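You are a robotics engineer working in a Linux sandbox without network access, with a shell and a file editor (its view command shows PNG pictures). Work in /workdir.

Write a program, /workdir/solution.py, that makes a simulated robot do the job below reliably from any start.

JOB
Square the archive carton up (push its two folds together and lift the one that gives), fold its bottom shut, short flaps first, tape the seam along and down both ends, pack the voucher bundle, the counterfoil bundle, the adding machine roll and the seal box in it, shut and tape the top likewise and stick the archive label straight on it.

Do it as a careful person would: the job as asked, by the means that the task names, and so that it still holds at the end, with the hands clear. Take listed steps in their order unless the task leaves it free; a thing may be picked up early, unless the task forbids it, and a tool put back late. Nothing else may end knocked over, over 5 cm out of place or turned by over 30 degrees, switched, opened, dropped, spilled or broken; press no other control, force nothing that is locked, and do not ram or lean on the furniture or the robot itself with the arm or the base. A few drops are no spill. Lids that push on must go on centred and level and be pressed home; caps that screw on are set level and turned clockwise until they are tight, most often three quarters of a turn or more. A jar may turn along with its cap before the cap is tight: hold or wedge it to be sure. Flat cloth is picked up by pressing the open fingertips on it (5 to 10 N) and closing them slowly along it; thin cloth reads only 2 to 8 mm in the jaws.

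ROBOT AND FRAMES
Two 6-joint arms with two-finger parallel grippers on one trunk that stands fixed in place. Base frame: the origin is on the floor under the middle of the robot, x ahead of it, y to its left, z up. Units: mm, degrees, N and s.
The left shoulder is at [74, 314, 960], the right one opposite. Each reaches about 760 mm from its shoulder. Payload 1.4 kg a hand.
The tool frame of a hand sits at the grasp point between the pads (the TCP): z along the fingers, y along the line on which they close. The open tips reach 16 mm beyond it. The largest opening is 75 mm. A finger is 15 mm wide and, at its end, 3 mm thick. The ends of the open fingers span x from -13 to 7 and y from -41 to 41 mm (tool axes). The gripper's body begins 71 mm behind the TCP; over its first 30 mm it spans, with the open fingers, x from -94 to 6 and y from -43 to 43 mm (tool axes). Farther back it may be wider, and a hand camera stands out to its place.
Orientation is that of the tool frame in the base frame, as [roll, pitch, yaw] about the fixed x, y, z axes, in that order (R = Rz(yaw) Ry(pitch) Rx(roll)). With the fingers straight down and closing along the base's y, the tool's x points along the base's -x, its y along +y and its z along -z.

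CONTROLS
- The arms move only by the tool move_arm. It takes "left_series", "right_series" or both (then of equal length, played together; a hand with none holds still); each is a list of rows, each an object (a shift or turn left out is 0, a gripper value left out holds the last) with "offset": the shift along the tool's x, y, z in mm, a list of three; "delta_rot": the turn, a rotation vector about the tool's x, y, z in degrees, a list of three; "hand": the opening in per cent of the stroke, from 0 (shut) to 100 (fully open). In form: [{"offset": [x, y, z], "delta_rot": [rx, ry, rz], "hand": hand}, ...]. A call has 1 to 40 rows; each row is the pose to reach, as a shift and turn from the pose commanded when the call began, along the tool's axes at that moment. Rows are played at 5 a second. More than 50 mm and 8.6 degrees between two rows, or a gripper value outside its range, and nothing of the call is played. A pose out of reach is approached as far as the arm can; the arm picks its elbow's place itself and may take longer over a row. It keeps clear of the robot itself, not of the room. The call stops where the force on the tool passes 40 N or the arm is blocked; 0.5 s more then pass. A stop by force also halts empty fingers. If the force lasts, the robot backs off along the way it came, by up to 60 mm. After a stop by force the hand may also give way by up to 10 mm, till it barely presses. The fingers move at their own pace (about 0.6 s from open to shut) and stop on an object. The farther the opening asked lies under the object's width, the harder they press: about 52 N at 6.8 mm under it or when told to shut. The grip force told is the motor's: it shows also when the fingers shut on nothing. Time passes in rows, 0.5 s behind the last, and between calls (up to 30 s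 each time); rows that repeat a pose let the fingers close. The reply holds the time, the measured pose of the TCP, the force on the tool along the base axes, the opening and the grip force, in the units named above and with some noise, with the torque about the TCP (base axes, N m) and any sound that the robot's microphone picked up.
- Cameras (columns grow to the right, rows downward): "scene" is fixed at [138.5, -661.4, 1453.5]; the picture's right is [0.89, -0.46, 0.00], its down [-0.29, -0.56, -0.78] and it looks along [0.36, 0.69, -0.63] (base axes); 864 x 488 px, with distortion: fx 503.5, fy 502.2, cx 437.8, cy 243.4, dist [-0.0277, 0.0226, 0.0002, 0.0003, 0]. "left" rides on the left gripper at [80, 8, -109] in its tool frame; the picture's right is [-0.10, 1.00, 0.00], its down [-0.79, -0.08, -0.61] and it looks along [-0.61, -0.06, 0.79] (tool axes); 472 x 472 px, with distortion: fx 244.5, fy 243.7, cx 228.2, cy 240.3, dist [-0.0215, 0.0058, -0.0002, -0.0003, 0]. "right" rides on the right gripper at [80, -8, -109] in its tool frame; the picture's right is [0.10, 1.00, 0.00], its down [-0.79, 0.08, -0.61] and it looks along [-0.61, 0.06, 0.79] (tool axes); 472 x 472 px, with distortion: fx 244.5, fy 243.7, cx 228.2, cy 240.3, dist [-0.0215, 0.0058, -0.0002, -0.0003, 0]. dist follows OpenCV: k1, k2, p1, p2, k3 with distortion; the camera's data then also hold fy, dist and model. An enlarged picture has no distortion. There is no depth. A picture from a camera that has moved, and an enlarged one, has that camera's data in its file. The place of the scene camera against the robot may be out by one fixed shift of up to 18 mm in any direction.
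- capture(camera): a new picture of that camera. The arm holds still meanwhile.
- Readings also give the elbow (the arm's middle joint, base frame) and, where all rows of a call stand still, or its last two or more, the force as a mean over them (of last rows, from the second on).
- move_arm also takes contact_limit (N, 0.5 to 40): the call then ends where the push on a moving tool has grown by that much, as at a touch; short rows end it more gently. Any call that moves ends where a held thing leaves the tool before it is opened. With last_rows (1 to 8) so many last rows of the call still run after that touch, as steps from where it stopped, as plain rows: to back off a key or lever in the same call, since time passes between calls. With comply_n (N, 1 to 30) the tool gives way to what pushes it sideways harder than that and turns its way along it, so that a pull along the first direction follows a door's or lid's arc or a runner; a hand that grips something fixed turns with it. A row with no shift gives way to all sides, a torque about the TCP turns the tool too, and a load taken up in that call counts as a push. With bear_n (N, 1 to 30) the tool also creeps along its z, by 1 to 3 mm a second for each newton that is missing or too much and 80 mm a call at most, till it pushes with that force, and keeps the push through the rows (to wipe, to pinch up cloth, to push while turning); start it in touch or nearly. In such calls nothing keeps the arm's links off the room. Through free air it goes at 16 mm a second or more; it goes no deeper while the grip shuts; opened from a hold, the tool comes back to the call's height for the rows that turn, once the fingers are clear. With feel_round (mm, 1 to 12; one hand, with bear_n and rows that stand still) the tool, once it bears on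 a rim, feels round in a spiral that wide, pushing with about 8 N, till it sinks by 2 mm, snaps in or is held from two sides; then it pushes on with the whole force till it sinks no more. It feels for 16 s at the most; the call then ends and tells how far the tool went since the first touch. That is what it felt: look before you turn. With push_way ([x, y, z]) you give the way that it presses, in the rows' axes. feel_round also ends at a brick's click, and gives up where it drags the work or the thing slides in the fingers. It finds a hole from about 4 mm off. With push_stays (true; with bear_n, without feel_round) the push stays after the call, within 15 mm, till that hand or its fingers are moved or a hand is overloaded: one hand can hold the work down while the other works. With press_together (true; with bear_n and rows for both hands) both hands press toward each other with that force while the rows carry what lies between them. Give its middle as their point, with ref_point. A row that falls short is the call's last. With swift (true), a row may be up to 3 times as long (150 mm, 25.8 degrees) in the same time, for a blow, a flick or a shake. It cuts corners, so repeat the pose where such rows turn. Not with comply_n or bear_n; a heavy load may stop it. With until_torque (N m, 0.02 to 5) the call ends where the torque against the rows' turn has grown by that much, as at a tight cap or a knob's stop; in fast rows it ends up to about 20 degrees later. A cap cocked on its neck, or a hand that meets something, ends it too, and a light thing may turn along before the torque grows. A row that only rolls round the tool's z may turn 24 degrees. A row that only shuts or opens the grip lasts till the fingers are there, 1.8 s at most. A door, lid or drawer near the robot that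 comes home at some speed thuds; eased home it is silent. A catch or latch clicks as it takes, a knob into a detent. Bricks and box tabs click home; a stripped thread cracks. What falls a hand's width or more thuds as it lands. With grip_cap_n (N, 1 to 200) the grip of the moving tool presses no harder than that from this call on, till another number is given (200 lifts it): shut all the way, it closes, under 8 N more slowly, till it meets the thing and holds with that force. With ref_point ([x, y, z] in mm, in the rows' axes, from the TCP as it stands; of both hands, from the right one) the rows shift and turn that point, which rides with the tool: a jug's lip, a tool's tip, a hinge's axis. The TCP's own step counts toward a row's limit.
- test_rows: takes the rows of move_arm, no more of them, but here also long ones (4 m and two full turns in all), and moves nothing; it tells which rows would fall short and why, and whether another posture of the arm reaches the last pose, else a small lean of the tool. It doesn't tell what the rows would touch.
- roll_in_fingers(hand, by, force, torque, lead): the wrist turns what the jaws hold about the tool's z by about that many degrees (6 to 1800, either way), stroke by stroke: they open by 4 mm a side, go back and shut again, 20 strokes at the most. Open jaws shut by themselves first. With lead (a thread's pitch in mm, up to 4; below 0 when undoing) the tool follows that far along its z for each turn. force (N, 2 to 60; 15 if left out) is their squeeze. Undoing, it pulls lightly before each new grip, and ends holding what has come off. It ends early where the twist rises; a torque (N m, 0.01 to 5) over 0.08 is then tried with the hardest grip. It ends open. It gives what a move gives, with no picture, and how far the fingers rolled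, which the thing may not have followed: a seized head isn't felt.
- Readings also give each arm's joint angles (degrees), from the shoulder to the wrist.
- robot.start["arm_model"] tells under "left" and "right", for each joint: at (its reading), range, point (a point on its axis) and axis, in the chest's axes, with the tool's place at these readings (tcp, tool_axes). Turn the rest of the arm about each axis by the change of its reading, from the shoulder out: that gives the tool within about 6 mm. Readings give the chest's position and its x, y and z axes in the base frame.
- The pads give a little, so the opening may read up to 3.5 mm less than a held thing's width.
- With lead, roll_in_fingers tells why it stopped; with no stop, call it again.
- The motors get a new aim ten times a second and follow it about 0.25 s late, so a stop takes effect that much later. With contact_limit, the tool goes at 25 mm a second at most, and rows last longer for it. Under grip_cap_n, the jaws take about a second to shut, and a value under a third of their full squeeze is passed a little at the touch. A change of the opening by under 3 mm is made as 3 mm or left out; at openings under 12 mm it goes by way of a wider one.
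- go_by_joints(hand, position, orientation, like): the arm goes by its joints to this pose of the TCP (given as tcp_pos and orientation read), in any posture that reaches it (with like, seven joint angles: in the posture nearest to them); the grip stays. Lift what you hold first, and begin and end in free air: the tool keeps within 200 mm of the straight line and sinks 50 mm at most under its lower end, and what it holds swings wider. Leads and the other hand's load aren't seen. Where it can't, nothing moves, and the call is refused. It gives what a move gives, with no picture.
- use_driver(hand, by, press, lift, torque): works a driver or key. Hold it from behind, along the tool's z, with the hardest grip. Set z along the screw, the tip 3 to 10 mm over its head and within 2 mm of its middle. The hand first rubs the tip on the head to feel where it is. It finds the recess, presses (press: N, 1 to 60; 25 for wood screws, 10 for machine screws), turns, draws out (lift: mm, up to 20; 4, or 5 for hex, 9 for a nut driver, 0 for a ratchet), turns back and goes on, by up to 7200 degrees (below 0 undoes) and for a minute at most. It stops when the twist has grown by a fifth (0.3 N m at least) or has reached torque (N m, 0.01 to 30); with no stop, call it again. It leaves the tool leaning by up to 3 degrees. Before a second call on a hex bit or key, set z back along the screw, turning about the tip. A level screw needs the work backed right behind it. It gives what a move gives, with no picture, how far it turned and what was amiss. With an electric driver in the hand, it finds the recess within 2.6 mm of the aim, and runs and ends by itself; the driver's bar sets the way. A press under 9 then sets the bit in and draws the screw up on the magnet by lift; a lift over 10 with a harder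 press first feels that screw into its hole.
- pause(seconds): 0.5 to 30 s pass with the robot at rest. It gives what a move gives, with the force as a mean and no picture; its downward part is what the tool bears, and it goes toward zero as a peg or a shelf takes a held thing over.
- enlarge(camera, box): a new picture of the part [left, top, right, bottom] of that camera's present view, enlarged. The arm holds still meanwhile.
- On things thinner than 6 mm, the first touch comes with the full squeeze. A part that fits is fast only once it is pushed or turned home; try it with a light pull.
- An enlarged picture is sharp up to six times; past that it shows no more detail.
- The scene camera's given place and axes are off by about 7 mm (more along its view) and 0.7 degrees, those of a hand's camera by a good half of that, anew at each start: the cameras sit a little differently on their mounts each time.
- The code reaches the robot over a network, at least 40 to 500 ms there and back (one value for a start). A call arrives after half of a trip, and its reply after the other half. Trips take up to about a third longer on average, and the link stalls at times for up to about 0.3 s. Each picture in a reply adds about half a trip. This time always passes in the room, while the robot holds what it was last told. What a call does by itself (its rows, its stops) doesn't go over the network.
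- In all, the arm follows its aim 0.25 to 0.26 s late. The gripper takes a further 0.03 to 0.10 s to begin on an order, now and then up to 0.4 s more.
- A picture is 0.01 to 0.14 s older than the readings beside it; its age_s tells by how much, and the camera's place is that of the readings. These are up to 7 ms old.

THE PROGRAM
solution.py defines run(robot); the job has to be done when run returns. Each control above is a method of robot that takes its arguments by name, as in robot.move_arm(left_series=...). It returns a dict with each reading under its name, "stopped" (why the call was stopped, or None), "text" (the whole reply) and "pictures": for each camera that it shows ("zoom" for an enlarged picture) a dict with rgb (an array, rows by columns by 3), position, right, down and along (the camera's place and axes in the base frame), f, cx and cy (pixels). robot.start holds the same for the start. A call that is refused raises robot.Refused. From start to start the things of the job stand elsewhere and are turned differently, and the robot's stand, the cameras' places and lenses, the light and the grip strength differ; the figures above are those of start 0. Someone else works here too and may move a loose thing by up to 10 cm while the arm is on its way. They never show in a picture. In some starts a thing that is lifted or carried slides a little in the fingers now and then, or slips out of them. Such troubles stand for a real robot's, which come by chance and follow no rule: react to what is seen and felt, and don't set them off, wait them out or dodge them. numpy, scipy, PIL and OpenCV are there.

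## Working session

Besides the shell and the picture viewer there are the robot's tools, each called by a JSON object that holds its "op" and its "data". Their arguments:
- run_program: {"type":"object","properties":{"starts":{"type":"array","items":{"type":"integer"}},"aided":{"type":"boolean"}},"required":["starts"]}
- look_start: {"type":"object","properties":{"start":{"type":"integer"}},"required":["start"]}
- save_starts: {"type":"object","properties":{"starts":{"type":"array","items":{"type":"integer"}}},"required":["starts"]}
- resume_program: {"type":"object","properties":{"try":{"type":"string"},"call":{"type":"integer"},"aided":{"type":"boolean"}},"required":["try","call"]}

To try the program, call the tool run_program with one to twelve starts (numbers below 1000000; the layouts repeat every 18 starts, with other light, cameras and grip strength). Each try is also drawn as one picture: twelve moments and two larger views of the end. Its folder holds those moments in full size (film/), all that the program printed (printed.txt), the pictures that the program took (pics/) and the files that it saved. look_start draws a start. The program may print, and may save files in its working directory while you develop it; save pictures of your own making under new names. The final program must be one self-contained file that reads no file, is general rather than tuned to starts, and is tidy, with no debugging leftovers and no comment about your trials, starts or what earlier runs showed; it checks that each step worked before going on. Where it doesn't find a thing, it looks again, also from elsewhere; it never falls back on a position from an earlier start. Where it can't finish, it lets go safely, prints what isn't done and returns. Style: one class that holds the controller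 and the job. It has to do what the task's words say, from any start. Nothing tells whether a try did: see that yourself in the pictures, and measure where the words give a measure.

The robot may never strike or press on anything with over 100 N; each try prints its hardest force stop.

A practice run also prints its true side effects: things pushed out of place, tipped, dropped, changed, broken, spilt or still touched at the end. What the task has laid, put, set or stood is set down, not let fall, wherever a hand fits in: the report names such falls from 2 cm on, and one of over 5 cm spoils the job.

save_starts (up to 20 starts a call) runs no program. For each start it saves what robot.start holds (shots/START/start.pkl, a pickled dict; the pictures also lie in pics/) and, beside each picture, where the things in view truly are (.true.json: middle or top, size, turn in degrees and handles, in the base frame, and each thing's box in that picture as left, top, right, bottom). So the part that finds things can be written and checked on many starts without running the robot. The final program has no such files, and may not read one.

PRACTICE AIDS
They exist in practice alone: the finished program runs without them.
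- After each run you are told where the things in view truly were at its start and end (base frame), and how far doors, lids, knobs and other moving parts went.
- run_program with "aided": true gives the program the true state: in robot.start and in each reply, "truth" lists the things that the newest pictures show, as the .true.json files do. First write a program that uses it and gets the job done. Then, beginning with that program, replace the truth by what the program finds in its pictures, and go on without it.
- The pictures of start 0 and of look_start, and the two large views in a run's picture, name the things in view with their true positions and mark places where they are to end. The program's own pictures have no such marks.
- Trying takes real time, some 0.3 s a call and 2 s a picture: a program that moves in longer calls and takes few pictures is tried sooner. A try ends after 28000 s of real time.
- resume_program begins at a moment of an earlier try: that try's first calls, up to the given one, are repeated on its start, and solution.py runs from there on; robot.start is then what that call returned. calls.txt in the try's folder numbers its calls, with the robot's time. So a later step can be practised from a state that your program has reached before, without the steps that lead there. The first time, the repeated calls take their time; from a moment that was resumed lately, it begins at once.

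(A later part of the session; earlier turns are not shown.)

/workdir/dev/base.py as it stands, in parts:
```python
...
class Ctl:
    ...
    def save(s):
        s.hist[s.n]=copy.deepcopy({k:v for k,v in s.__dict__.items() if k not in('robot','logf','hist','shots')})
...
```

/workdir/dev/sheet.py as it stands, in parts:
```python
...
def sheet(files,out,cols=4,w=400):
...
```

View /workdir/runs/106_start205/film.png

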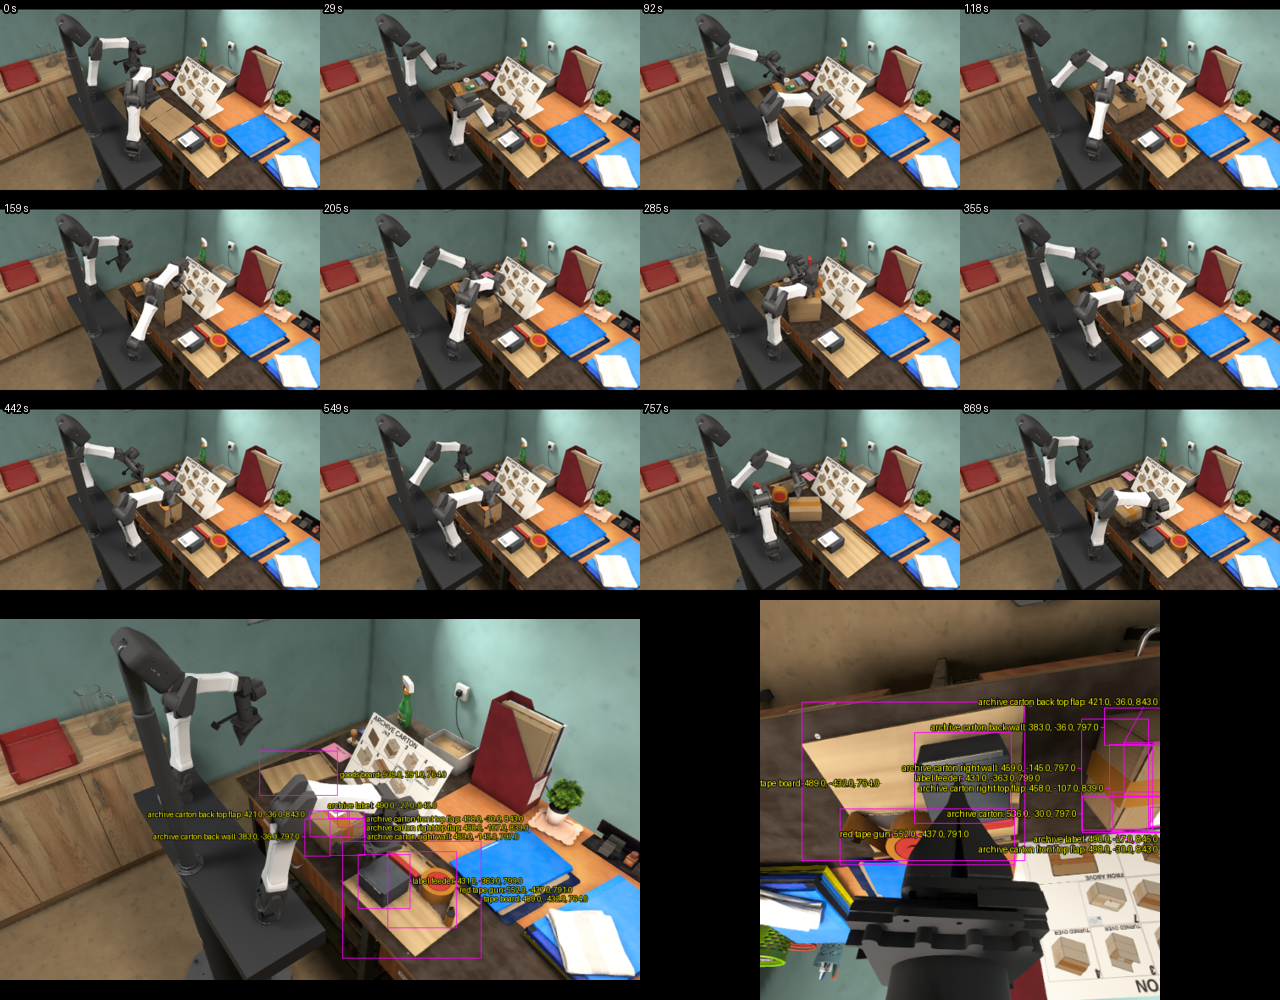

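```bash
cd /workdir; sed -n 1130,1648p solution.py | cut -c1-130 | head -c 29000
```

```text
            raise RuntimeError('the fingers missed the flap')
        self.move(**{hand: poses[3:7]}, speed=80, spin=30)
        self.move(**{hand: poses[7:]}, speed=35, spin=20)
        self.grip(hand, 22)
        self.move(**{hand: [backed(poses[-1], 40), shifted(backed(poses[-1], 50), z=45)]}, speed=80)

    def stand_tube(self):
        self.change(lambda: self.upend(ON_FLAPS), tube_shape(), ON_FLAPS, 'work')

    def tumble(self):
        """Clamp the carton by its end walls and lay it down with its open end toward the robot."""
        carton = self.places['carton']

        def clamp(hand, x, z, turn, out=0.):
            pitch = 55 - turn * (hand == 'left')
            slant = min(24, np.degrees(np.arcsin(.22 / cos(pitch)))) if hand == 'left' else 23
            inward, along = vec(0, -SIDE[hand], 0), vec(sin(pitch), 0, -cos(pitch))
            return carton @ pose(facing(cos(slant) * inward + sin(slant) * along, along),
                                 (x, SIDE[hand] * (112 + out), z + DESK - ON_FLAPS), (-2, 0, 14))

        self.approach(both(lambda hand: [clamp(hand, -58, 130, 0, out) for out in (25, 1)]), {'left': 46, 'right': 0})
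        self.press(both(lambda hand: carton[:3, :3] @ (0, -10 * SIDE[hand], .5)), least=4)
        way = ((0, -58, 18), (20, -48, 18), (45, -11, 18), (70, 14, 18), (84, 14, 12), (84, 14, 0), (86, 14, -3))
        self.move(**both(lambda hand: [clamp(hand, x, 130 * cos(turn) + 134 * sin(turn) + up, turn)
                                       for turn, x, up in way]), speed=70, spin=25, least=2)
        self.move(**both(lambda hand: clamp(hand, 14, 134, 86)), push=FREE, least=3)
        self.move(**both(lambda hand: clamp(hand, 14, 142, 80, 20)))

    def turn_over(self):
        self.change(self.tumble, lying(tube_shape(bottom=TAPED)), LYING)
        self.change(lambda: self.upend(UPRIGHT), tube_shape(bottom=TAPED), UPRIGHT, 'work')

    def twist(self, turn):
        """Turn the standing carton about its middle between two fingers: left by its sides, right by its ends."""
        carton = self.places['carton']
        fingers = ({'left': (leaning(-75, 36, -15), (77, 80), (1, 0, 0)),
                    'right': (leaning(15, 30), (-77, -85), (-1, 0, 0))} if turn > 0 else
                   {'left': (leaning(-60, 28, -25), (12, 113), (0, 1, 0)),
                    'right': (leaning(15, 28, 15), (-12, -113), (0, -1, 0))})
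        drift = np.clip((self.places['work'] - carton)[:2, 3], -15, 15)

        def swung(part):
            return shifted(carton, *part * drift) @ frame(yaw=part * (turn + 2 * np.sign(turn)))

        def finger(hand, part, out, up=0):
            rotation, place, normal = fingers[hand]
            tool = pose(rotation, (*place, LID - 28), TIP)
            edges = apply(tool, FINGER_EDGES)
            inside = ((edges - (*place, 0)) @ normal)[edges[:, 2] < LID].min()
            return swung(part) @ shifted(tool, *vec(*normal) * (out - inside) + (0, 0, up))

        def squeeze(part):
            return both(lambda hand: swung(part)[:3, :3] @ fingers[hand][2] * (-4 if turn < 0 else 0))

        self.approach(both(lambda hand: [finger(hand, 0, *at) for at in ((22, 60), (18, 0), (1, 0))]), speed=100)
        self.press(squeeze(0))
        self.move(**both(lambda hand: [finger(hand, part / 6, 0) for part in range(7)]), speed=60, push=squeeze(1))
        self.places['carton'] = shifted(carton, *drift) @ frame(yaw=turn)
        self.press(FREE)
        self.move(**both(lambda hand: [finger(hand, 1, 20), finger(hand, 1, 30, 70)]))

    def swivel(self, yaw, within=6):
        for _ in range(4):
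            turn = yaw - yaw_of(self.places['carton'])
            if abs(turn) < within:
                return
            self.attempt(self.twist, turn)
            self.find('carton', [(self.shapes['carton'], self.places['carton'])], turn=max(25, abs(turn)))
        raise RuntimeError('the carton does not turn')

    # ------------------------------------------------------------------ folding and packing

    def on_short_flap(self, hand, angle, tilt):
        """The pose of a fingertip on a short flap that is folded so far, and the push that holds it there."""
        carton, side = self.places['carton'], SIDE[hand]
        outward = vec(0, side * cos(angle), sin(angle))
        place = vec(-2, side * (111.5 - 58 * sin(angle)), 41.7 + 58 * cos(angle)) + 2.5 * outward
        lean = np.interp(angle, (100, 150), (38, 14))
        tool = pose(facing((tilt, -side * sin(lean), -cos(lean)), (0, side, 0)), place,
                    (np.interp(angle, (60, 100), (0, 5)), 0, 14))
        return carton @ tool, carton[:3, :3] @ outward * -np.interp(angle, (0, 40, 100, 120), (1.5, 6.4, 6.4, 3.5))

    def fold_short_flaps(self, over):
        """Fold both short flaps; the hands named bend theirs far over, so that it stays down, and let go."""
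        def on(hand, angle):
            return self.on_short_flap(hand, angle, .03) if hand in over else self.on_short_flap(hand, .97 * angle, .12)

        def fold(hands, angles, **options):
            for first, last in zip(angles, angles[1:]):
                self.move(**{hand: [on(hand, angle)[0] for angle in np.linspace(first, last, 4)[1:]] for hand in hands},
                          speed=50, push={hand: on(hand, last)[1] for hand in hands}, **options)

        def away(hand, angle, y, z):
            return shifted(on(hand, angle)[0], *self.places['carton'][:3, :3] @ (0, SIDE[hand] * y, z))

        self.approach(both(lambda hand: [away(hand, 0, y, 0) for y in (30, 0)]))
        fold(HANDS, (0, 20, 45, 70, 92))
        fold(over, (92, 122, 142))
        fold(over, (142, 160), hold=10)
        self.move(**{hand: [away(hand, angle, 0, 0) for angle in (140, 120, 100, 80, 55)] + [away(hand, 55, 50, 55)]
                     for hand in over}, speed=100, push=FREE)

    def on_long_flap(self, hand, angle):
        """The pose of a finger whose slanting back rides on a long flap's edge, and its push: left on the near one."""
        side, late = SIDE[hand], max(0, angle - 50) / 40
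        tip = 76 * vec(sin(min(angle, 50)), cos(min(angle, 50))) - ((26, 15) if hand == 'left' else (22, 18))
        tip += (vec(55, 2) - tip) * late
        rotation = (facing((0, -sin(50), -cos(50)), (-1, 0, 0)) if hand == 'left' else
                    rot(y=np.interp(angle, (40, 75), (-35, -5))) @ facing((0, sin(50), -cos(50)), (0, -1, 0)))
        push = (side * np.interp(angle, (0, 20, 50, 90), (2, 3, 3, 0)), 0,
                -np.interp(angle, (0, 20, 50, 70, 90), (2, 5.5, 4.5, 5.5, 8.5)))
        place = (side * (tip[0] - 76), side * (15 * late - 9) - 5, 45.7 + tip[1])
        return self.places['carton'] @ pose(rotation, place, TIP), self.places['carton'][:3, :3] @ push

    def plough(self, hands, angles):
        """Fold these hands' long flaps through the angles."""
        if angles[0] == 0:
            self.approach({hand: [shifted(self.on_long_flap(hand, 0)[0], -10 * SIDE[hand], 0, 22),
                                  self.on_long_flap(hand, 0)[0]] for hand in hands})
        for first, last in zip(angles, angles[1:]):
            self.move(**{hand: [self.on_long_flap(hand, a)[0] for a in ((first + last) / 2, last)] for hand in hands},
                      speed=50, push={hand: self.on_long_flap(hand, last)[1] for hand in hands})
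            for _ in range(2):
                if max(map(self.held_up, hands)) > 15:
                    self.call('pause', seconds=3)
            if max(map(self.held_up, hands)) > 24:
                raise RuntimeError('a long flap does not give')

    def fold_long_flaps(self):
        self.plough([hand for hand in HANDS if not self.arms[hand].push.any()], (0, 15, 32, 50))
        self.plough(HANDS, (50, 68, 80, 90))
        self.call('pause', seconds=3)
        self.move(**both(lambda hand: [self.on_long_flap(hand, angle)[0] for angle in (70, 50, 35)]
                         + [shifted(self.on_long_flap(hand, 35)[0], 0, 60 * SIDE[hand], 40)]), speed=100, push=FREE)

    def fold_end(self, fold_short, bottom):
        """Fold the upper end, short flaps first, and go on from what is seen till all four are down."""
        shapes, shape = [tube_shape(top, bottom) for top in (FOLDED, HALF_FOLDED, OPEN)], 2
        for _ in range(4):
            pressed = (shape == 0 or self.attempt(fold_short)) and self.attempt(self.fold_long_flaps)
            shape = self.find('carton', [(each, self.places['carton']) for each in shapes])
            if pressed and shape == 0:
                return
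        raise RuntimeError('the flaps do not stay down')

    def fold_bottom(self):
        def fold_short():
            self.fold_short_flaps(HANDS)
            self.find_carton(shape=tube_shape(HALF_FOLDED))

        self.fold_end(fold_short, OPEN)

    def fold_top(self):
        """The goods leave room to bend only the right short flap over, so the far long flap traps the left one."""
        def fold_short():
            self.fold_short_flaps(['right'])
            self.press({'left': self.arms['left'].push + (2.5, 0, 0)})
            self.plough(['right'], (0, 15, 32, 50))
            self.move([shifted(self.goal('left'), 0, y, z) for y, z in ((5, 15), (30, 70))], push=FREE)

        self.fold_end(fold_short, TAPED)

    def hover(self, name, hand, turn, grasp, opening, height=65):
        """Go above a thing and look again till it is seen to lie there; returns the pose that takes it."""
        before = None
        for _ in range(5):
            place = self.places[name]
            tool = grasp(place)
            self.travel(opening={hand: opening}, **{hand: backed(tool, height)})
            if before is not None and (apart(before, tool) < (12, 15)).all():
                return tool
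            before = tool
            self.find(name, [(self.shapes[name], place)], [hand], turn,
                      [self.capture(hand)] + self.enlarge(place[:3, 3], 300))
        raise RuntimeError(f'the {name} does not stay in its place')

    def grasp(self, name, hand, tool, widths, cap=200):
        """Go down to a thing that has one of these widths, and grip it."""
        self.move(**{hand: backed(tool, 45)}, speed=80)
        for back in (32, 0, 0):
            self.firm(hand)
            self.move(**{hand: backed(tool, back)}, speed=60, least=2)
            if self.held_up(hand) > 14:
                raise RuntimeError(f'the fingers landed on the {name}')
        if abs(self.grip(hand, 0, cap) - vec(*widths) + .5).min() > 5:
            raise RuntimeError(f'the fingers missed the {name}')
        del self.obstacles[name]

    def put_back(self, hand):
        """Set what the hand holds down where it was taken."""
        arm, load = self.arms[hand], self.arms[hand].load
        if not load.name:
            return
        self.travel(**{hand: turned(shifted(load.rest, -10, 0, 130), (0, -25, 0))})
        self.move(**{hand: [shifted(load.rest, z=up) for up in (40, 20)]}, speed=100)
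        for up in (12, -1):
            self.firm(hand)
            self.move(**{hand: shifted(load.rest, z=up)}, speed=30)
        arm.load = load._replace(weight=0)
        self.move(**{hand: load.rest}, least=3)
        self.grip(hand, arm.opening + 20)
        arm.load = NO_LOAD
        self.places.pop(load.name + ' home', None)
        self.add_obstacle(load.name, self.places[load.name], corners(self.shapes[load.name]))
        self.move(**{hand: backed(load.rest, 75)})

    def slide(self, name, hand, point, shift, force):
        """Shift a thing under a fingertip that presses on this point of it."""
        finger = pose(leaning(0, 35), apply(self.places[name], point), TIP)
        way, down = shift / (np.linalg.norm(shift) + 1), vec(0, 0, -force)
        self.approach({hand: [shifted(finger, z=up) for up in (40, 0)]})
        self.press({hand: down})
        self.move(**{hand: shifted(finger, *shift + 8 * way)}, speed=30, push={hand: down + way * force / 2}, hold=2)
        self.press(FREE)
        self.move(**{hand: shifted(self.goal(hand), z=40)}, speed=80)
        self.places[name] = shifted(self.places[name], *shift)

    def take_good(self, name):
        """Lift a good by its sides, where the others leave room; a long one is held off its middle."""
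        length, width, height = GOODS[name][0]
        opening, turn = min(75, width + 20), 90 * (length != width)
        beside = [other for other in GOODS if other != name and other in self.obstacles]
        ways = ([(yaw, part * (length - width)) for part in (.22, .38, .08) for yaw in (0, 180)] if turn else
                [(yaw, 0) for yaw in (90, 270, 45, 135, 225, 315, 0, 180)])

        def grasp(p):
            options = []
            for rank, (yaw, off) in enumerate(ways):
                wrist = frame(*p[:3, 3], yaw + yaw_of(p) * bool(turn)) @ pose(rot(x=180), (-off, 0, height - 3))
                q, miss = self.posture('left', wrist)
                squeeze = max(0, 8 - self.clearance(self.balls('left', q, opening), names=beside))
                options.append((miss.sum() + abs(q[5] - self.arms['left'].q[5]) / 20 + 2 * squeeze + rank // 2 * 3, q))
            tool = self.true_pose('left', min(options, key=lambda item: item[0])[1])
            lowest = apply(tool, [(0, side * opening / 2, 16) for side in (-1, 1)])[:, 2].min()
            return shifted(tool, z=max(0, p[2, 3] + 1 - lowest))

        tool = self.hover(name, 'left', turn, grasp, opening)
        if abs(tool[2, 1]) > sin(9):
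            self.slide(name, 'left', (0, 0, height), vec(-18, 0, 0), 4)
            tool = self.hover(name, 'left', turn, grasp, opening)
        if not self.attempt(self.grasp, name, 'left', tool, (width, height), 18):
            for other in beside:
                self.find(other, [(self.shapes[other], self.places[other])], ['left'], 90)
            raise RuntimeError(f'the {name} is not in the fingers')
        off = (inverse(tool) @ self.places[name])[0, 3]
        balls = vec(*[(off + end * (length - width) / 2, 0, height / 2, width * .6) for end in (-1, 1)])
        self.arms['left'].load = NO_LOAD._replace(name=name, balls=balls, weight=1, rest=tool)
        self.move(backed(tool, 65), speed=100)

    def stow(self, name, doubt):
        """Set the good that the left hand holds down in the carton, which has moved if it is seen off by over doubt."""
        (_, width, height), (x, y, floor, lean), carton = GOODS[name][0], BERTHS[name], self.places['carton']
        low = floor + height + 4 + width / 2 * sin(abs(lean)) + DESK - UPRIGHT

        def inside(up):
            return carton @ pose(rot(y=-lean) @ rot(z=90) @ np.diag([1., -1, -1]),
                                 (x - min(up, 80) * sin(lean) / cos(lean), y, low + up))

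        self.find('carton', [(self.shapes['carton'], carton)], ['right'])
        if (apart(carton, self.places['carton']) > doubt).any():
            carton = self.places['carton']
        self.places['carton'] = carton
        self.travel(inside(190 - floor))
        for way in ((160 - floor,), (110, 70, 40, 14), (0,)):
            self.firm('left')
            self.move([inside(up) for up in way], speed=100 if way[-1] else 35)
            if self.held_up('left') > 15:
                raise RuntimeError(f'the {name} does not go down')
        self.grip('left', self.arms['left'].opening + 9)
        self.release('left')
        self.move([inside(up) for up in (25, 70, 110, 160 - floor)], speed=150)

    def pack_good(self, name):
        if self.arms['left'].load.name:
            self.stow(name, (0, 0))
        elif not (abs(apply(inverse(self.places['carton']), self.places[name][:3, 3]))[:2] < (70, 105)).all():
            self.take_good(name)
            self.stow(name, (24, 7))
        self.find_carton()

    def pack(self):
        for name in GOODS:
            self.persist(self.pack_good, name)

    # ------------------------------------------------------------------ taping and labelling

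    def gun_in_hand(self, before):
        """The gun's pose in the tool frame, by the dark rim that the hand's camera sees round its hub."""
        shot, tool = self.capture('right'), self.where('right')
        rings = apply(tool @ before, [disc(*GUN_HUB, radius, 5) for radius in np.arange(17, 53, .1)])
        red = cv2.GaussianBlur(shot.rgb[..., 0] + np.float32(9), (0, 0), 1)
        red = cv2.remap(red, project(shot, rings).astype(np.float32), None, cv2.INTER_LINEAR)
        shade = (red[20:-20] + 1) / (np.minimum(red[:-40], red[40:]) + 1)
        rim = rings[20 + shade.argmin(0), range(72)][shade.min(0) < .7]

        def errors(x):
            points = apply(inverse(tool @ nudge([0, *x, 0, 0]) @ before), [shot.pose[:3, 3], *rim]) - GUN_HUB
            eye, sights = points[0], points[1:] - points[0]
            return 10 * (np.linalg.norm(eye - sights * eye[2] / sights[:, 2:], axis=1) - 37)

        x = np.zeros(3)
        for scale in (20, 3):
            x, misses = least_squares(errors, x, 0, (8, 3, 5), scale, 6)
        return nudge([0, *x, 0, 0]) @ before if (abs(misses) < 3).sum() > 15 else before

    def take_gun(self):
        """Lift the gun by its handle. One that has slipped out may lean on the feeder, or lie too close to it."""
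        arm, to_tool, home, tilt = self.arms['right'], inverse(GUN_GRASP), self.places.get('gun home'), 0
        if home is not None:
            self.travel(right=backed(home @ GUN_GRASP, 125), opening={'right': 42})
            tilt = self.find('gun', [(placed(GUN_SHAPE, p), home) for p in GUN_TILTS], ['right'], 35,
                             [self.capture('right')] + self.enlarge(home[:3, 3], 300))
        for slid in (False, True):
            tool = self.hover('gun', 'right', 25, lambda p: p @ GUN_TILTS[tilt] @ GUN_GRASP, 42, 75)
            home = self.places.get('gun home', self.places['gun'])
            shift = (home @ GUN_GRASP - tool)[:3, 3]
            if slid or tilt or shift[0] < 6:
                break
            self.slide('gun', 'right', (-125, 58, 24), shift, 8)
        self.grasp('gun', 'right', tool, [22])
        # While the gun lies flat, most of what the camera sees amiss is the camera's own error.
        held = to_tool if tilt else blend(to_tool, self.gun_in_hand(to_tool), .7)
        self.places.update({'gun': home, 'gun home': home, 'gun held': held})
        self.shapes['gun'] = GUN_SHAPE
        arm.load = Load('gun', np.c_[apply(to_tool, GUN_BALLS[:, :3]), GUN_BALLS[:, 3]], 3.9,
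                        apply(to_tool, (-125, 45, 0)), to_tool[:3, 3], home @ GUN_GRASP)
        self.move(right=[shifted(tool, z=40), turned(shifted(arm.load.rest, -10, 0, 130), (0, -25, 0))], speed=100)

    def lay_tape(self, across):
        """Roll the tape up the right end, along the seam and down the left end, while the left hand holds the flaps."""
        lid = self.places['carton'] @ frame(across, 0, LID)
        axes, wall, top, end, grasp = lid[:3, :3], 1, 2, 122, GUN_GRASP

        def gun(y, z, lean):
            return lid @ pose(rot(x=-lean) @ facing((-1, 0, 0), (0, 0, -1)), (0, y, z)) @ grasp

        def roll(y, z, lean, push=(0, 0), on=None, firm=True):
            if firm:
                self.firm('right', None if on is None else axes[:, on])
            self.move(right=gun(y, z, lean), speed=40, spin=20, least=3, push={'right': axes @ (0, *push)})
            return (inverse(lid) @ self.where('right') @ inverse(grasp))[1:3, 3]

        def straddle(z):
            return lid @ pose(leaning(-90, 32), (0, 65, z), (2, 0, 14))

        def aside(z):
            return lid @ pose(leaning(-152, 48, -75), (58, 40, z), TIP)

        self.travel(right=gun(-165, -18, -8))
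        self.travel(straddle(75), opening={'left': 60})
        self.move(straddle(32), speed=60, push={'left': (0, 0, -3)})
        self.move(straddle(2), speed=40, push={'left': (0, 0, -15)})

        grasp = grasp @ self.places['gun held'] @ inverse(self.gun_in_hand(self.places['gun held']))
        self.arms['right'].load = self.arms['right'].load._replace(rest=self.places['gun'] @ grasp)
        self.heard = ''
        roll(-end - 18, -46, -8)
        roll(-end - 10, -46, -8)
        roll(-end, -46, -8, (1.5, 0))
        lid = lid @ frame(y=np.clip(roll(-end, -45, -8, (5.5, 0), wall)[0] + end, -10, 10))
        for z in (-32, -19, -6):
            roll(-end, z, -8, (5.5, 0), wall)
        if 'rip' not in self.heard:
            raise RuntimeError('no tape comes off the roll')
        roll(-end, -4, -8, (.5, 0), firm=False)
        roll(-end - 2, 18, -4, firm=False)
        roll(-105.5, 19, 0)
        roll(-104.5, 12.5, 0, (0, -1.5))
        roll(-103.5, 12.5, 0, (0, -7), top)
        for y in (-72, -42, -12):
            roll(y, 12.5, 0, (1, -7), top)

        self.lift_off('left', 14)
        self.move([shifted(self.goal('left'), *axes @ (20, 20, 16)), aside(25)], opening=SHUT)
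        self.move(aside(1), speed=50, push={'left': (0, 0, -2)})
        self.press({'left': (0, 0, -15)})
        for y, lean in ((18, 3), (48, 8), (76, 18), (88, 32), (95, 47), (101, 47), (105.5, 47)):
            roll(y, 12.5, lean, (0, -7), top)
        roll(107.5, 12.5, 47, (0, -1), firm=False)
        for out in range(0, 36, 6):
            if roll(end + out, -8, 47, (0, -.5), firm=False)[1] < -4.5:
                break
        roll(end + 2, -10, 47, (-2, 0), firm=False)
        for z, lean in ((-11, 47), (-23, 49), (-35, 52), (-46, 52)):
            roll(end + 2, z, lean, (-6, 0), wall)
        roll(end + 2, -46, 38, (-3, 0), wall)
        roll(end + 4, -46, 30, (-1, 0), wall)
        roll(end + 30, -30, 30, firm=False)
        roll(end + 40, 70, 25)
        self.lift_off('left', 15)
        self.move(shifted(aside(70), y=40))

    def tape_marks(self):
        """For each of the latest views, how much spots of the seam differ from the card beside them; nan if unseen."""
        carton, across = self.places['carton'], np.linspace(-12, 12, 5)

        def mark(shot, spot, normal):
            rows = [apply(carton, spot + np.outer(across + x, (1, 0, 0))) for x in (0, -50, 50)]
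            pixels = project(shot, rows).astype(np.float32)
            rgb, free = (cv2.remap(image, pixels, None, cv2.INTER_LINEAR) for image in (shot.rgb, shot.free))
            if not free.all() or unit(shot.pose[:3, 3] - rows[0][2]) @ carton[:3, :3] @ normal < .2:
                return np.nan
            seam, *sides = np.log(np.median(rgb + 1., axis=1))
            return abs(seam - np.mean(sides, axis=0)).max()

        return [[mark(shot, (0, y + shift, LID), (0, 0, 1)) for y in np.linspace(-97, 97, 6)]
                + [mark(shot, (0, side * 113, LID - 29 + shift), (0, side, 0)) for side in (-1, 1)]
                for shot in self.latest for shift in (-5, 5)]

    def tape(self, bottom):
        """Turn the carton so that both hands reach the seam, tape it, and check the tape from two sides."""
        def covered(marks):
            return not (np.fmax.reduce(marks) < .15).any()

        shapes = tube_shape(TAPED, bottom), tube_shape(FOLDED, bottom)
        for across in (0, 0, 7, -7, 0):
            self.swivel(59)
            self.persist(self.take_gun)
            self.attempt(self.lay_tape, across)
            self.persist(self.put_back, 'right')
            self.find('carton', [(shape, self.places['carton']) for shape in shapes])
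            marks = self.tape_marks()
            if covered(marks):
                self.shapes['carton'] = shapes[0]
                self.swivel(0)
                if covered(marks + self.tape_marks()):
                    return
        raise RuntimeError('the tape does not cover the seam')

    def tape_bottom(self):
        self.tape(OPEN)

    def tape_top(self):
        self.tape(TAPED)

    def laying(self, y, z):
        """The pose that holds the label's near end at (y, z) from its seat, with the label hanging toward the left."""
        label = pose(rot(z=90) @ rot(y=40), (0, y, z), (-57, 0, 0))
        return self.places['carton'] @ LABEL_SEAT @ label @ inverse(self.places['label in hand'])

    def take_label(self, depth):
        """Lift the label's free end, pinch it, bring it over the carton and see how it hangs in the fingers."""
        def pinch(p, swing):
            return p @ pose(leaning(0, 45, 90) @ rot(y=swing), (depth - 55, 0, -2), (0, 0, 4))

        swing = self.best((0, 8, -8, 16, -16, 24, -24), lambda swing: self.strain(
            'right', [backed(pinch(self.places['label'], swing), back) for back in (35, 0)], -99))
        self.hover('label', 'right', 10, lambda p: pinch(p, swing), 22, 50)
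        tool = pinch(self.locate(self.latest[:1], LABEL_SHAPE, self.places['label'], 16, 3, 14)[0], swing)
        self.move(right=[backed(tool, 35), tool], speed=50)
        self.firm('right')
        self.move(right=[tool, shifted(tool, 4, 0, 15), shifted(tool, 10, 0, 29)], speed=30, least=2)
        self.grip('right', 0)
        del self.obstacles['label']
        self.move(right=[shifted(tool, 14, 0, 70), shifted(tool, 14, 0, 130)], speed=50)
        held = inverse(pinch(frame(), swing)) @ pose(rot(y=55), (depth - 55, 0, -2), (depth - 58, 0, 0))
        self.places['label in hand'] = held
        for attempt in range(3):
            view = self.viewpoints(['left'], apply(self.places['carton'] @ LABEL_SEAT, (0, 0, 40)), 260, attempt)
            self.travel(view['left'], self.laying(-30, 110), {'left': 0})
            label, score = self.locate([self.capture('left')], LABEL_SHAPE, self.where('right') @ held, 20, 25)
            if score > .55:
                self.places['label in hand'] = inverse(self.where('right')) @ label
                return
        raise RuntimeError('the label is not in the fingers')

    def stick_label(self):
        """Lay the label beside the seam from its free end on, and press it down."""
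        seat = self.places['carton'] @ LABEL_SEAT

        def dab(*places):
            for y in places:
                above, on = (seat @ pose(leaning(-80, 28), (0, y, z), TIP) for z in (14, 0))
                self.move([shifted(self.goal('left'), z=14), above, on], speed=60, push=FREE)
                self.press({'left': (0, 0, -7)})

        if not any(self.attempt(self.take_label, depth) for depth in (0, 4, -3, 7)):
            raise RuntimeError('the label does not come off the feeder')
        for way in (((-31, 100),), ((-31, 88),), ((-31, 74), (-39, 58), (-48, 38), (-54, 22), (-56, 15))):
            self.firm('right')
            self.move(right=[self.laying(*at) for at in way], speed=30)
        self.move(right=self.laying(-56, 17), push={'right': (0, 0, -.1)})
        self.travel(seat @ pose(leaning(-80, 28), (0, 46, 30), TIP))
        dab(46, 24, 2)
        self.grip('right', 11)
        self.move(right=self.laying(-86, 24), speed=20, push=FREE)
        self.move(right=self.laying(-125, 75), speed=80)
        dab(-22, -44)
        self.move(shifted(self.goal('left'), z=40), speed=60, push=FREE)
        aim = seat @ frame(z=2, yaw=90)
        self.find('label', [(LABEL_SHAPE, aim)], HANDS, 20)
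        if (apart(aim, self.places['label']) > (25, 7)).any():
            raise RuntimeError('the label does not sit straight')

    # ------------------------------------------------------------------ the job

    def steps(self):
        return (('look round', self.look_round), ('square the carton up', self.square_up),
                ('stand it on its top', self.stand_tube), ('fold its bottom shut', self.fold_bottom),
                ('tape its bottom', self.tape_bottom), ('turn it over', self.turn_over), ('pack the goods', self.pack),
                ('fold its top shut', self.fold_top), ('tape its top', self.tape_top),
                ('stick the label on', self.stick_label))

    def run(self):
        steps = self.steps()
        for i, (name, step) in enumerate(steps):
            try:
                step()
            except (RuntimeError, self.robot.Refused) as trouble:
                print(f'Could not {name}: {trouble}. Not done:', ', '.join(name for name, _ in steps[i:]))
                self.let_go()
                break
        for hand in HANDS:
            self.attempt(self.put_back, hand)
        any(self.attempt(self.travel, PARKED, PARKED) for _ in range(2))


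def run(robot):
    CartonJob(robot).run()
```

```bash
cd /workdir; for s in $(seq 196 207); do echo -n "$s: "; ls runs/106_start$s/pics/*.png | tail -5 | xargs -n1 basename | tr '\n' ' '; echo; done; cat > dev/vsheet.py <<'E'
import sys,os
from PIL import Image, ImageDraw
cols,w=int(sys.argv[1]),int(sys.argv[2]); files=sys.argv[3:]
ims=[Image.open(f).convert('RGB') for f in files]
ims=[im.resize((w,int(im.height*w/im.width)),Image.LANCZOS) for im in ims]
rows=[ims[i:i+cols] for i in range(0,len(ims),cols)]
H=sum(max(i.height for i in r) for r in rows); W=Image.new('RGB',(cols*w,H)); y=0;k=0
for r in rows:
    for j,im in enumerate(r):
        d=ImageDraw.Draw(im); t=files[k].split('start')[1][:3]+' '+os.path.basename(files[k])[:-4]; d.rectangle([0,0,6*len(t)+4,12],fill='black'); d.text((2,0),t,fill='yellow'); W.paste(im,(j*w,y)); k+=1
    y+=max(i.height for i in r)
W.save('/workdir/sheet.png')
E
python dev/vsheet.py 4 400 $(for s in $(seq 196 207); do ls runs/106_start$s/pics/*_left.png | tail -1; done)
```

```text
196: 471_zoom.png 478_left.png 500_left.png 501_right.png 502_zoom.png 
197: 490_zoom.png 498_left.png 520_left.png 521_right.png 522_zoom.png 
198: 489_zoom.png 496_left.png 518_left.png 519_right.png 520_zoom.png 
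199: 489_zoom.png 496_left.png 518_left.png 519_right.png 520_zoom.png 
200: 474_zoom.png 482_left.png 504_left.png 505_right.png 506_zoom.png 
201: 474_zoom.png 481_left.png 503_left.png 504_right.png 505_zoom.png 
202: 496_zoom.png 503_left.png 525_left.png 526_right.png 527_zoom.png 
203: 492_zoom.png 499_left.png 521_left.png 522_right.png 523_zoom.png 
204: 484_zoom.png 492_left.png 514_left.png 515_right.png 516_zoom.png 
205: 511_zoom.png 518_left.png 540_left.png 541_right.png 542_zoom.png 
206: 505_zoom.png 512_left.png 534_left.png 535_right.png 536_zoom.png 
207: 502_zoom.png 509_left.png 531_left.png 532_right.png 533_zoom.png 
```

View /workdir/sheet.png

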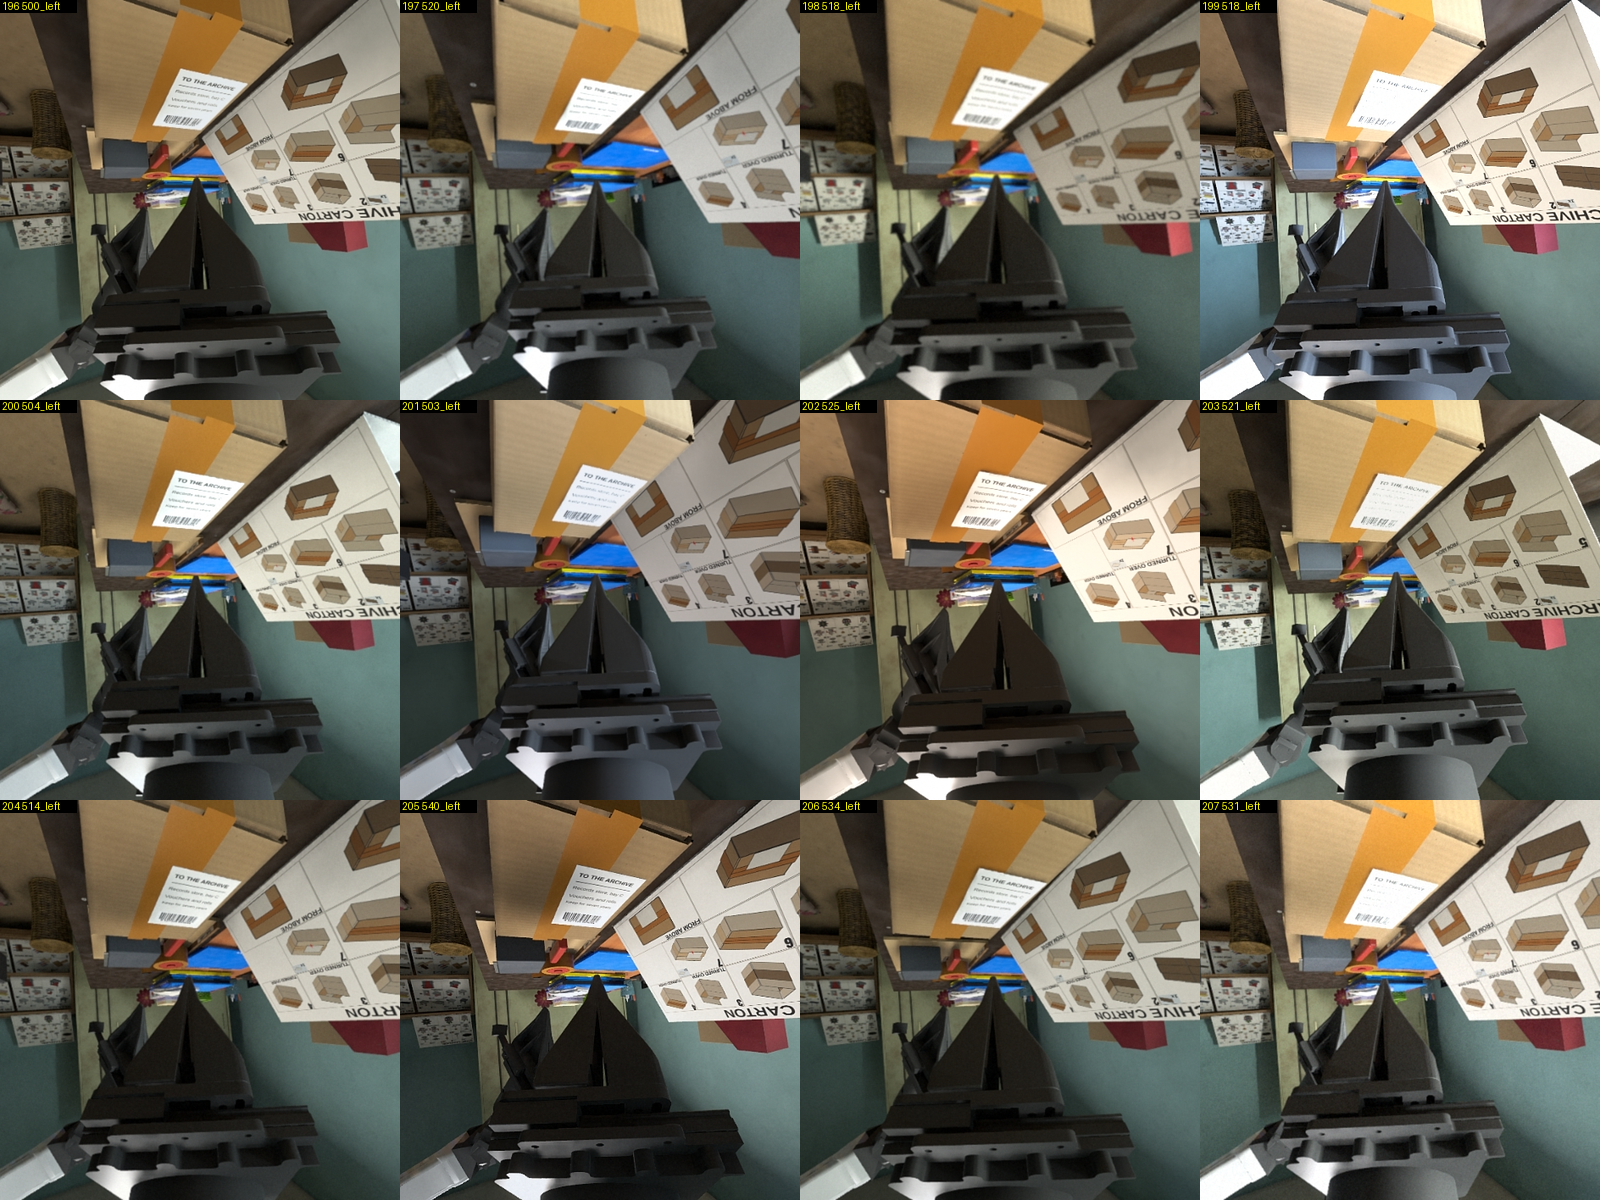

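```bash
cd /workdir; ls runs/106_start196/pics/*.png | xargs -n1 basename | sed 's/.png//' | tr '\n' ' '; echo; python dev/vsheet.py 4 400 $(for s in $(seq 196 207); do ls runs/106_start$s/pics/*_zoom.png | tail -1; done)
```

```text
000_left 000_right 000_scene 005_left 006_right 009_left 010_right 012_left 013_right 016_left 017_right 018_zoom 019_zoom 022_left 023_right 026_left 027_right 028_zoom 029_zoom 032_left 033_right 036_left 037_right 040_left 041_right 042_zoom 072_left 073_right 075_zoom 087_left 088_right 089_zoom 103_left 104_right 105_zoom 119_left 120_right 121_zoom 131_left 132_right 133_zoom 135_right 136_zoom 144_right 151_right 204_left 205_right 206_zoom 215_left 216_right 217_zoom 226_left 227_right 228_zoom 238_left 239_right 240_zoom 243_left 244_zoom 253_right 254_zoom 263_left 264_right 265_zoom 267_left 268_zoom 278_right 279_zoom 288_left 289_right 290_zoom 292_left 293_zoom 295_left 296_zoom 298_left 299_zoom 309_right 310_zoom 318_left 319_right 320_zoom 322_left 323_zoom 333_right 334_zoom 343_left 344_right 345_zoom 375_left 376_right 377_zoom 386_left 387_right 388_zoom 390_right 391_zoom 398_right 405_right 455_left 456_right 457_zoom 465_left 466_right 467_zoom 470_right 471_zoom 478_left 500_left 501_right 502_zoom 
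```

View /workdir/sheet.png

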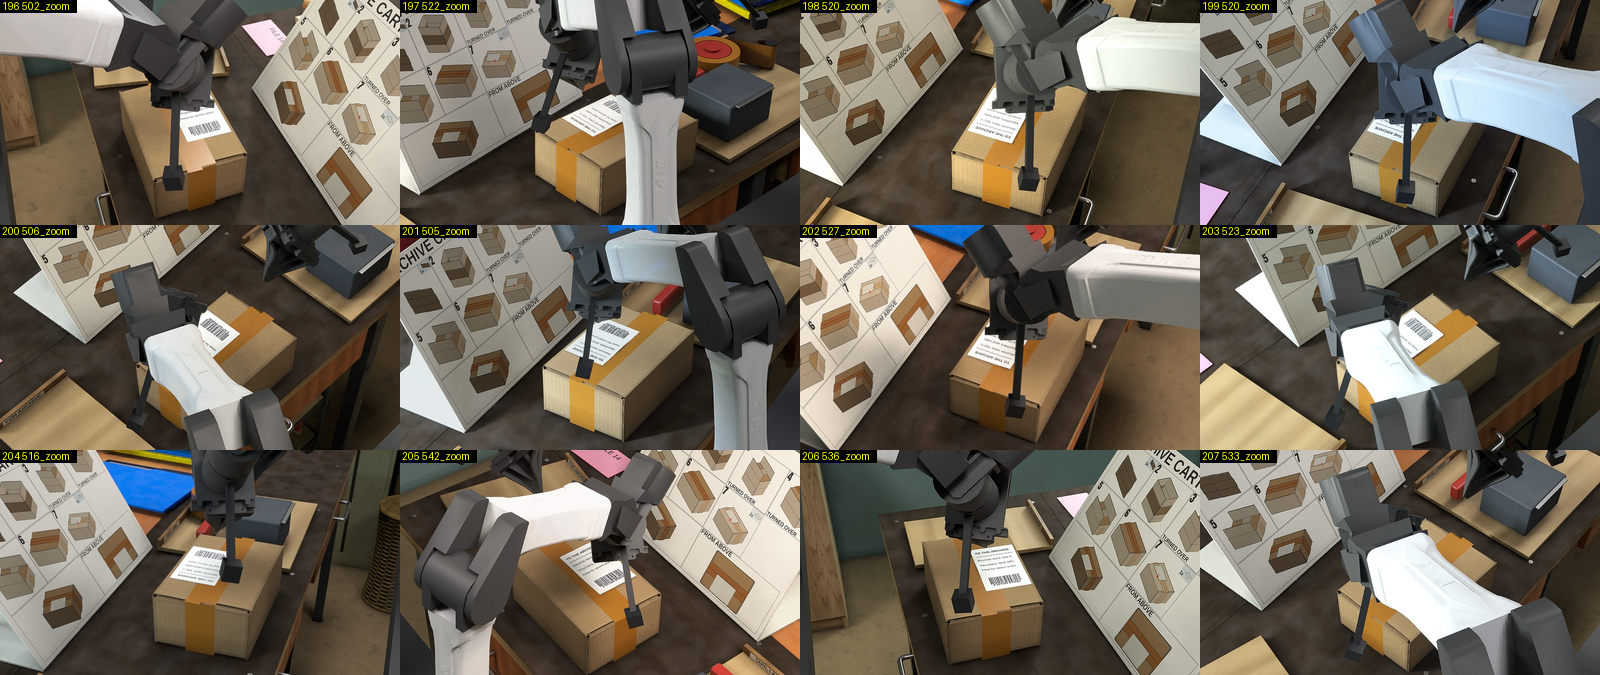

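```bash
cd /workdir; cat > dev/stage.py <<'E'
import glob,os,sys
def groups(run):
    fs=sorted(glob.glob(f'/workdir/runs/{run}/pics/*.png')); g=[]
    for f in fs:
        n=int(os.path.basename(f)[:3])
        if g and n-g[-1][-1][0]<=1: g[-1].append((n,f))
        else: g.append([(n,f)])
    return g
def stages(run):
    g=groups(run); taped=[i for i in range(1,len(g)) if g[i][0][0]-g[i-1][-1][0]>=40]
    return g,taped
if __name__=='__main__':
    what=sys.argv[1]; out=[]
    for run in sys.argv[2:]:
        g,t=stages(run)
        if what=='list': print(run,[g[i][0][0] for i in t]); continue
        if what in('bottom','top'):
            i=t[0] if what=='bottom' else t[-1]
            out+=[f for n,f in g[i][:2]+g[i+1][:2]]
        if what=='pack':
            i=t[-1]
            j=max(k for k in range(1,i) if g[k][0][0]-g[k-1][-1][0]>=25)
            out+=[f for n,f in g[j-1][:2]]
    print(' '.join(out))
E
python dev/stage.py list $(cd runs; ls -d 106_*); python dev/vsheet.py 8 236 $(python dev/stage.py bottom $(cd runs; ls -d 106_*))
```

```text
106_start196 [204, 455]
106_start197 [215, 465]
106_start198 [216, 473]
106_start199 [216, 473]
106_start200 [213, 459]
106_start201 [214, 458]
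106_start202 [217, 480]
106_start203 [214, 476]
106_start204 [215, 459]
106_start205 [215, 495]
106_start206 [246, 489]
106_start207 [214, 486]
```

View /workdir/sheet.png

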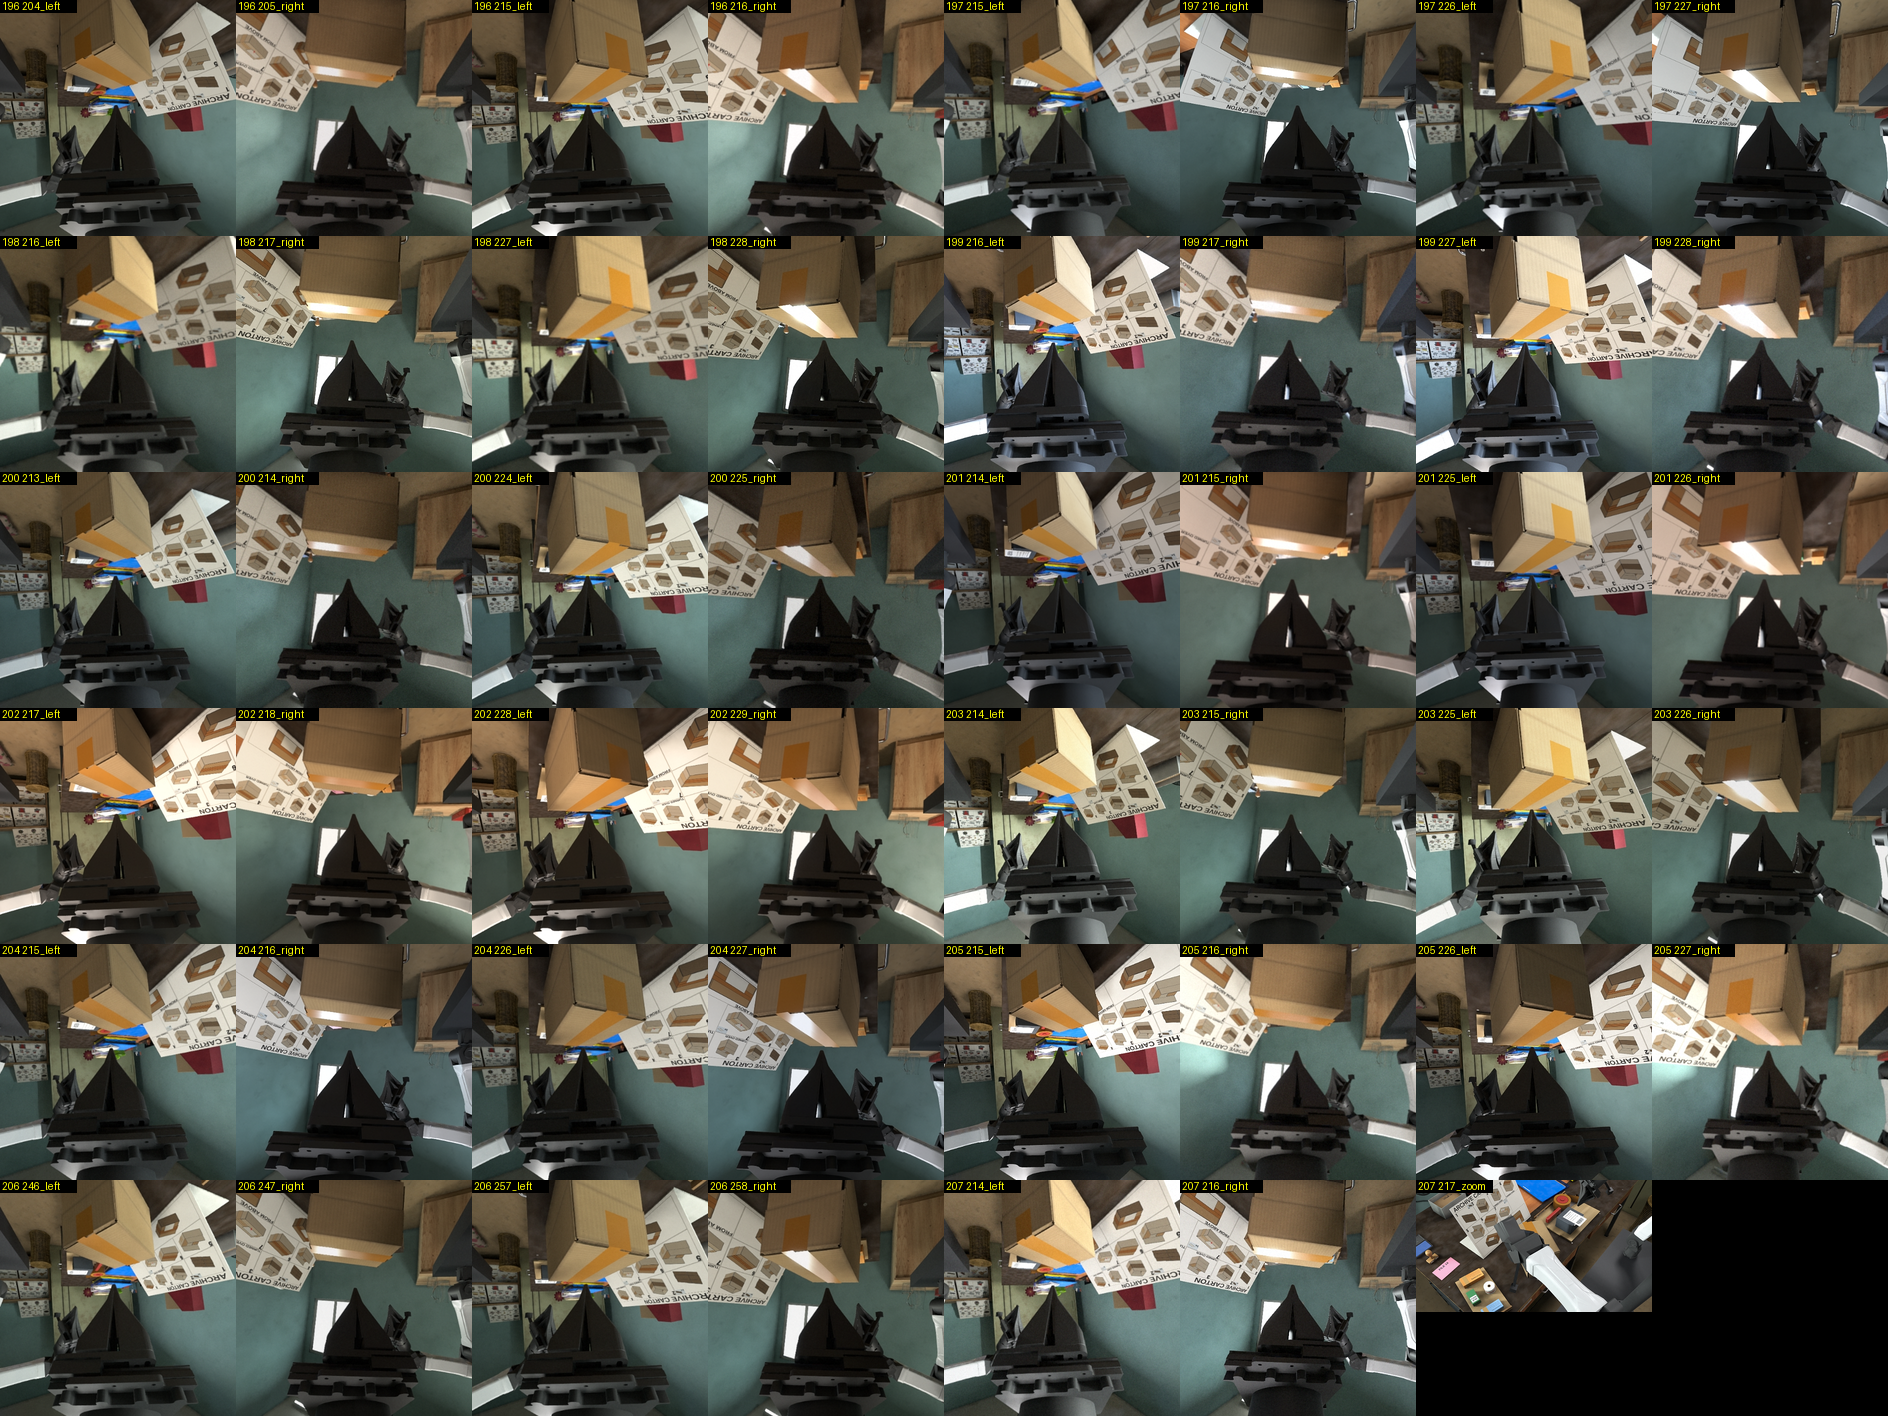

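```bash
cd /workdir; sed -i 's/n-g\[-1\]\[-1\]\[0\]<=1/n-g[-1][-1][0]<=(2 if f.endswith("right.png") and g[-1][-1][1].endswith("left.png") else 1)/' dev/stage.py; python dev/vsheet.py 7 268 $(python dev/stage.py top $(cd runs; ls -d 106_*) | tr ' ' '\n' | awk 'NR%4==3||NR%4==0') $(python dev/stage.py bottom 106_start207); cp sheet.png sheet2.png; python dev/vsheet.py 6 310 $(python dev/stage.py pack $(cd runs; ls -d 106_*))
```

```text
(no output)
```

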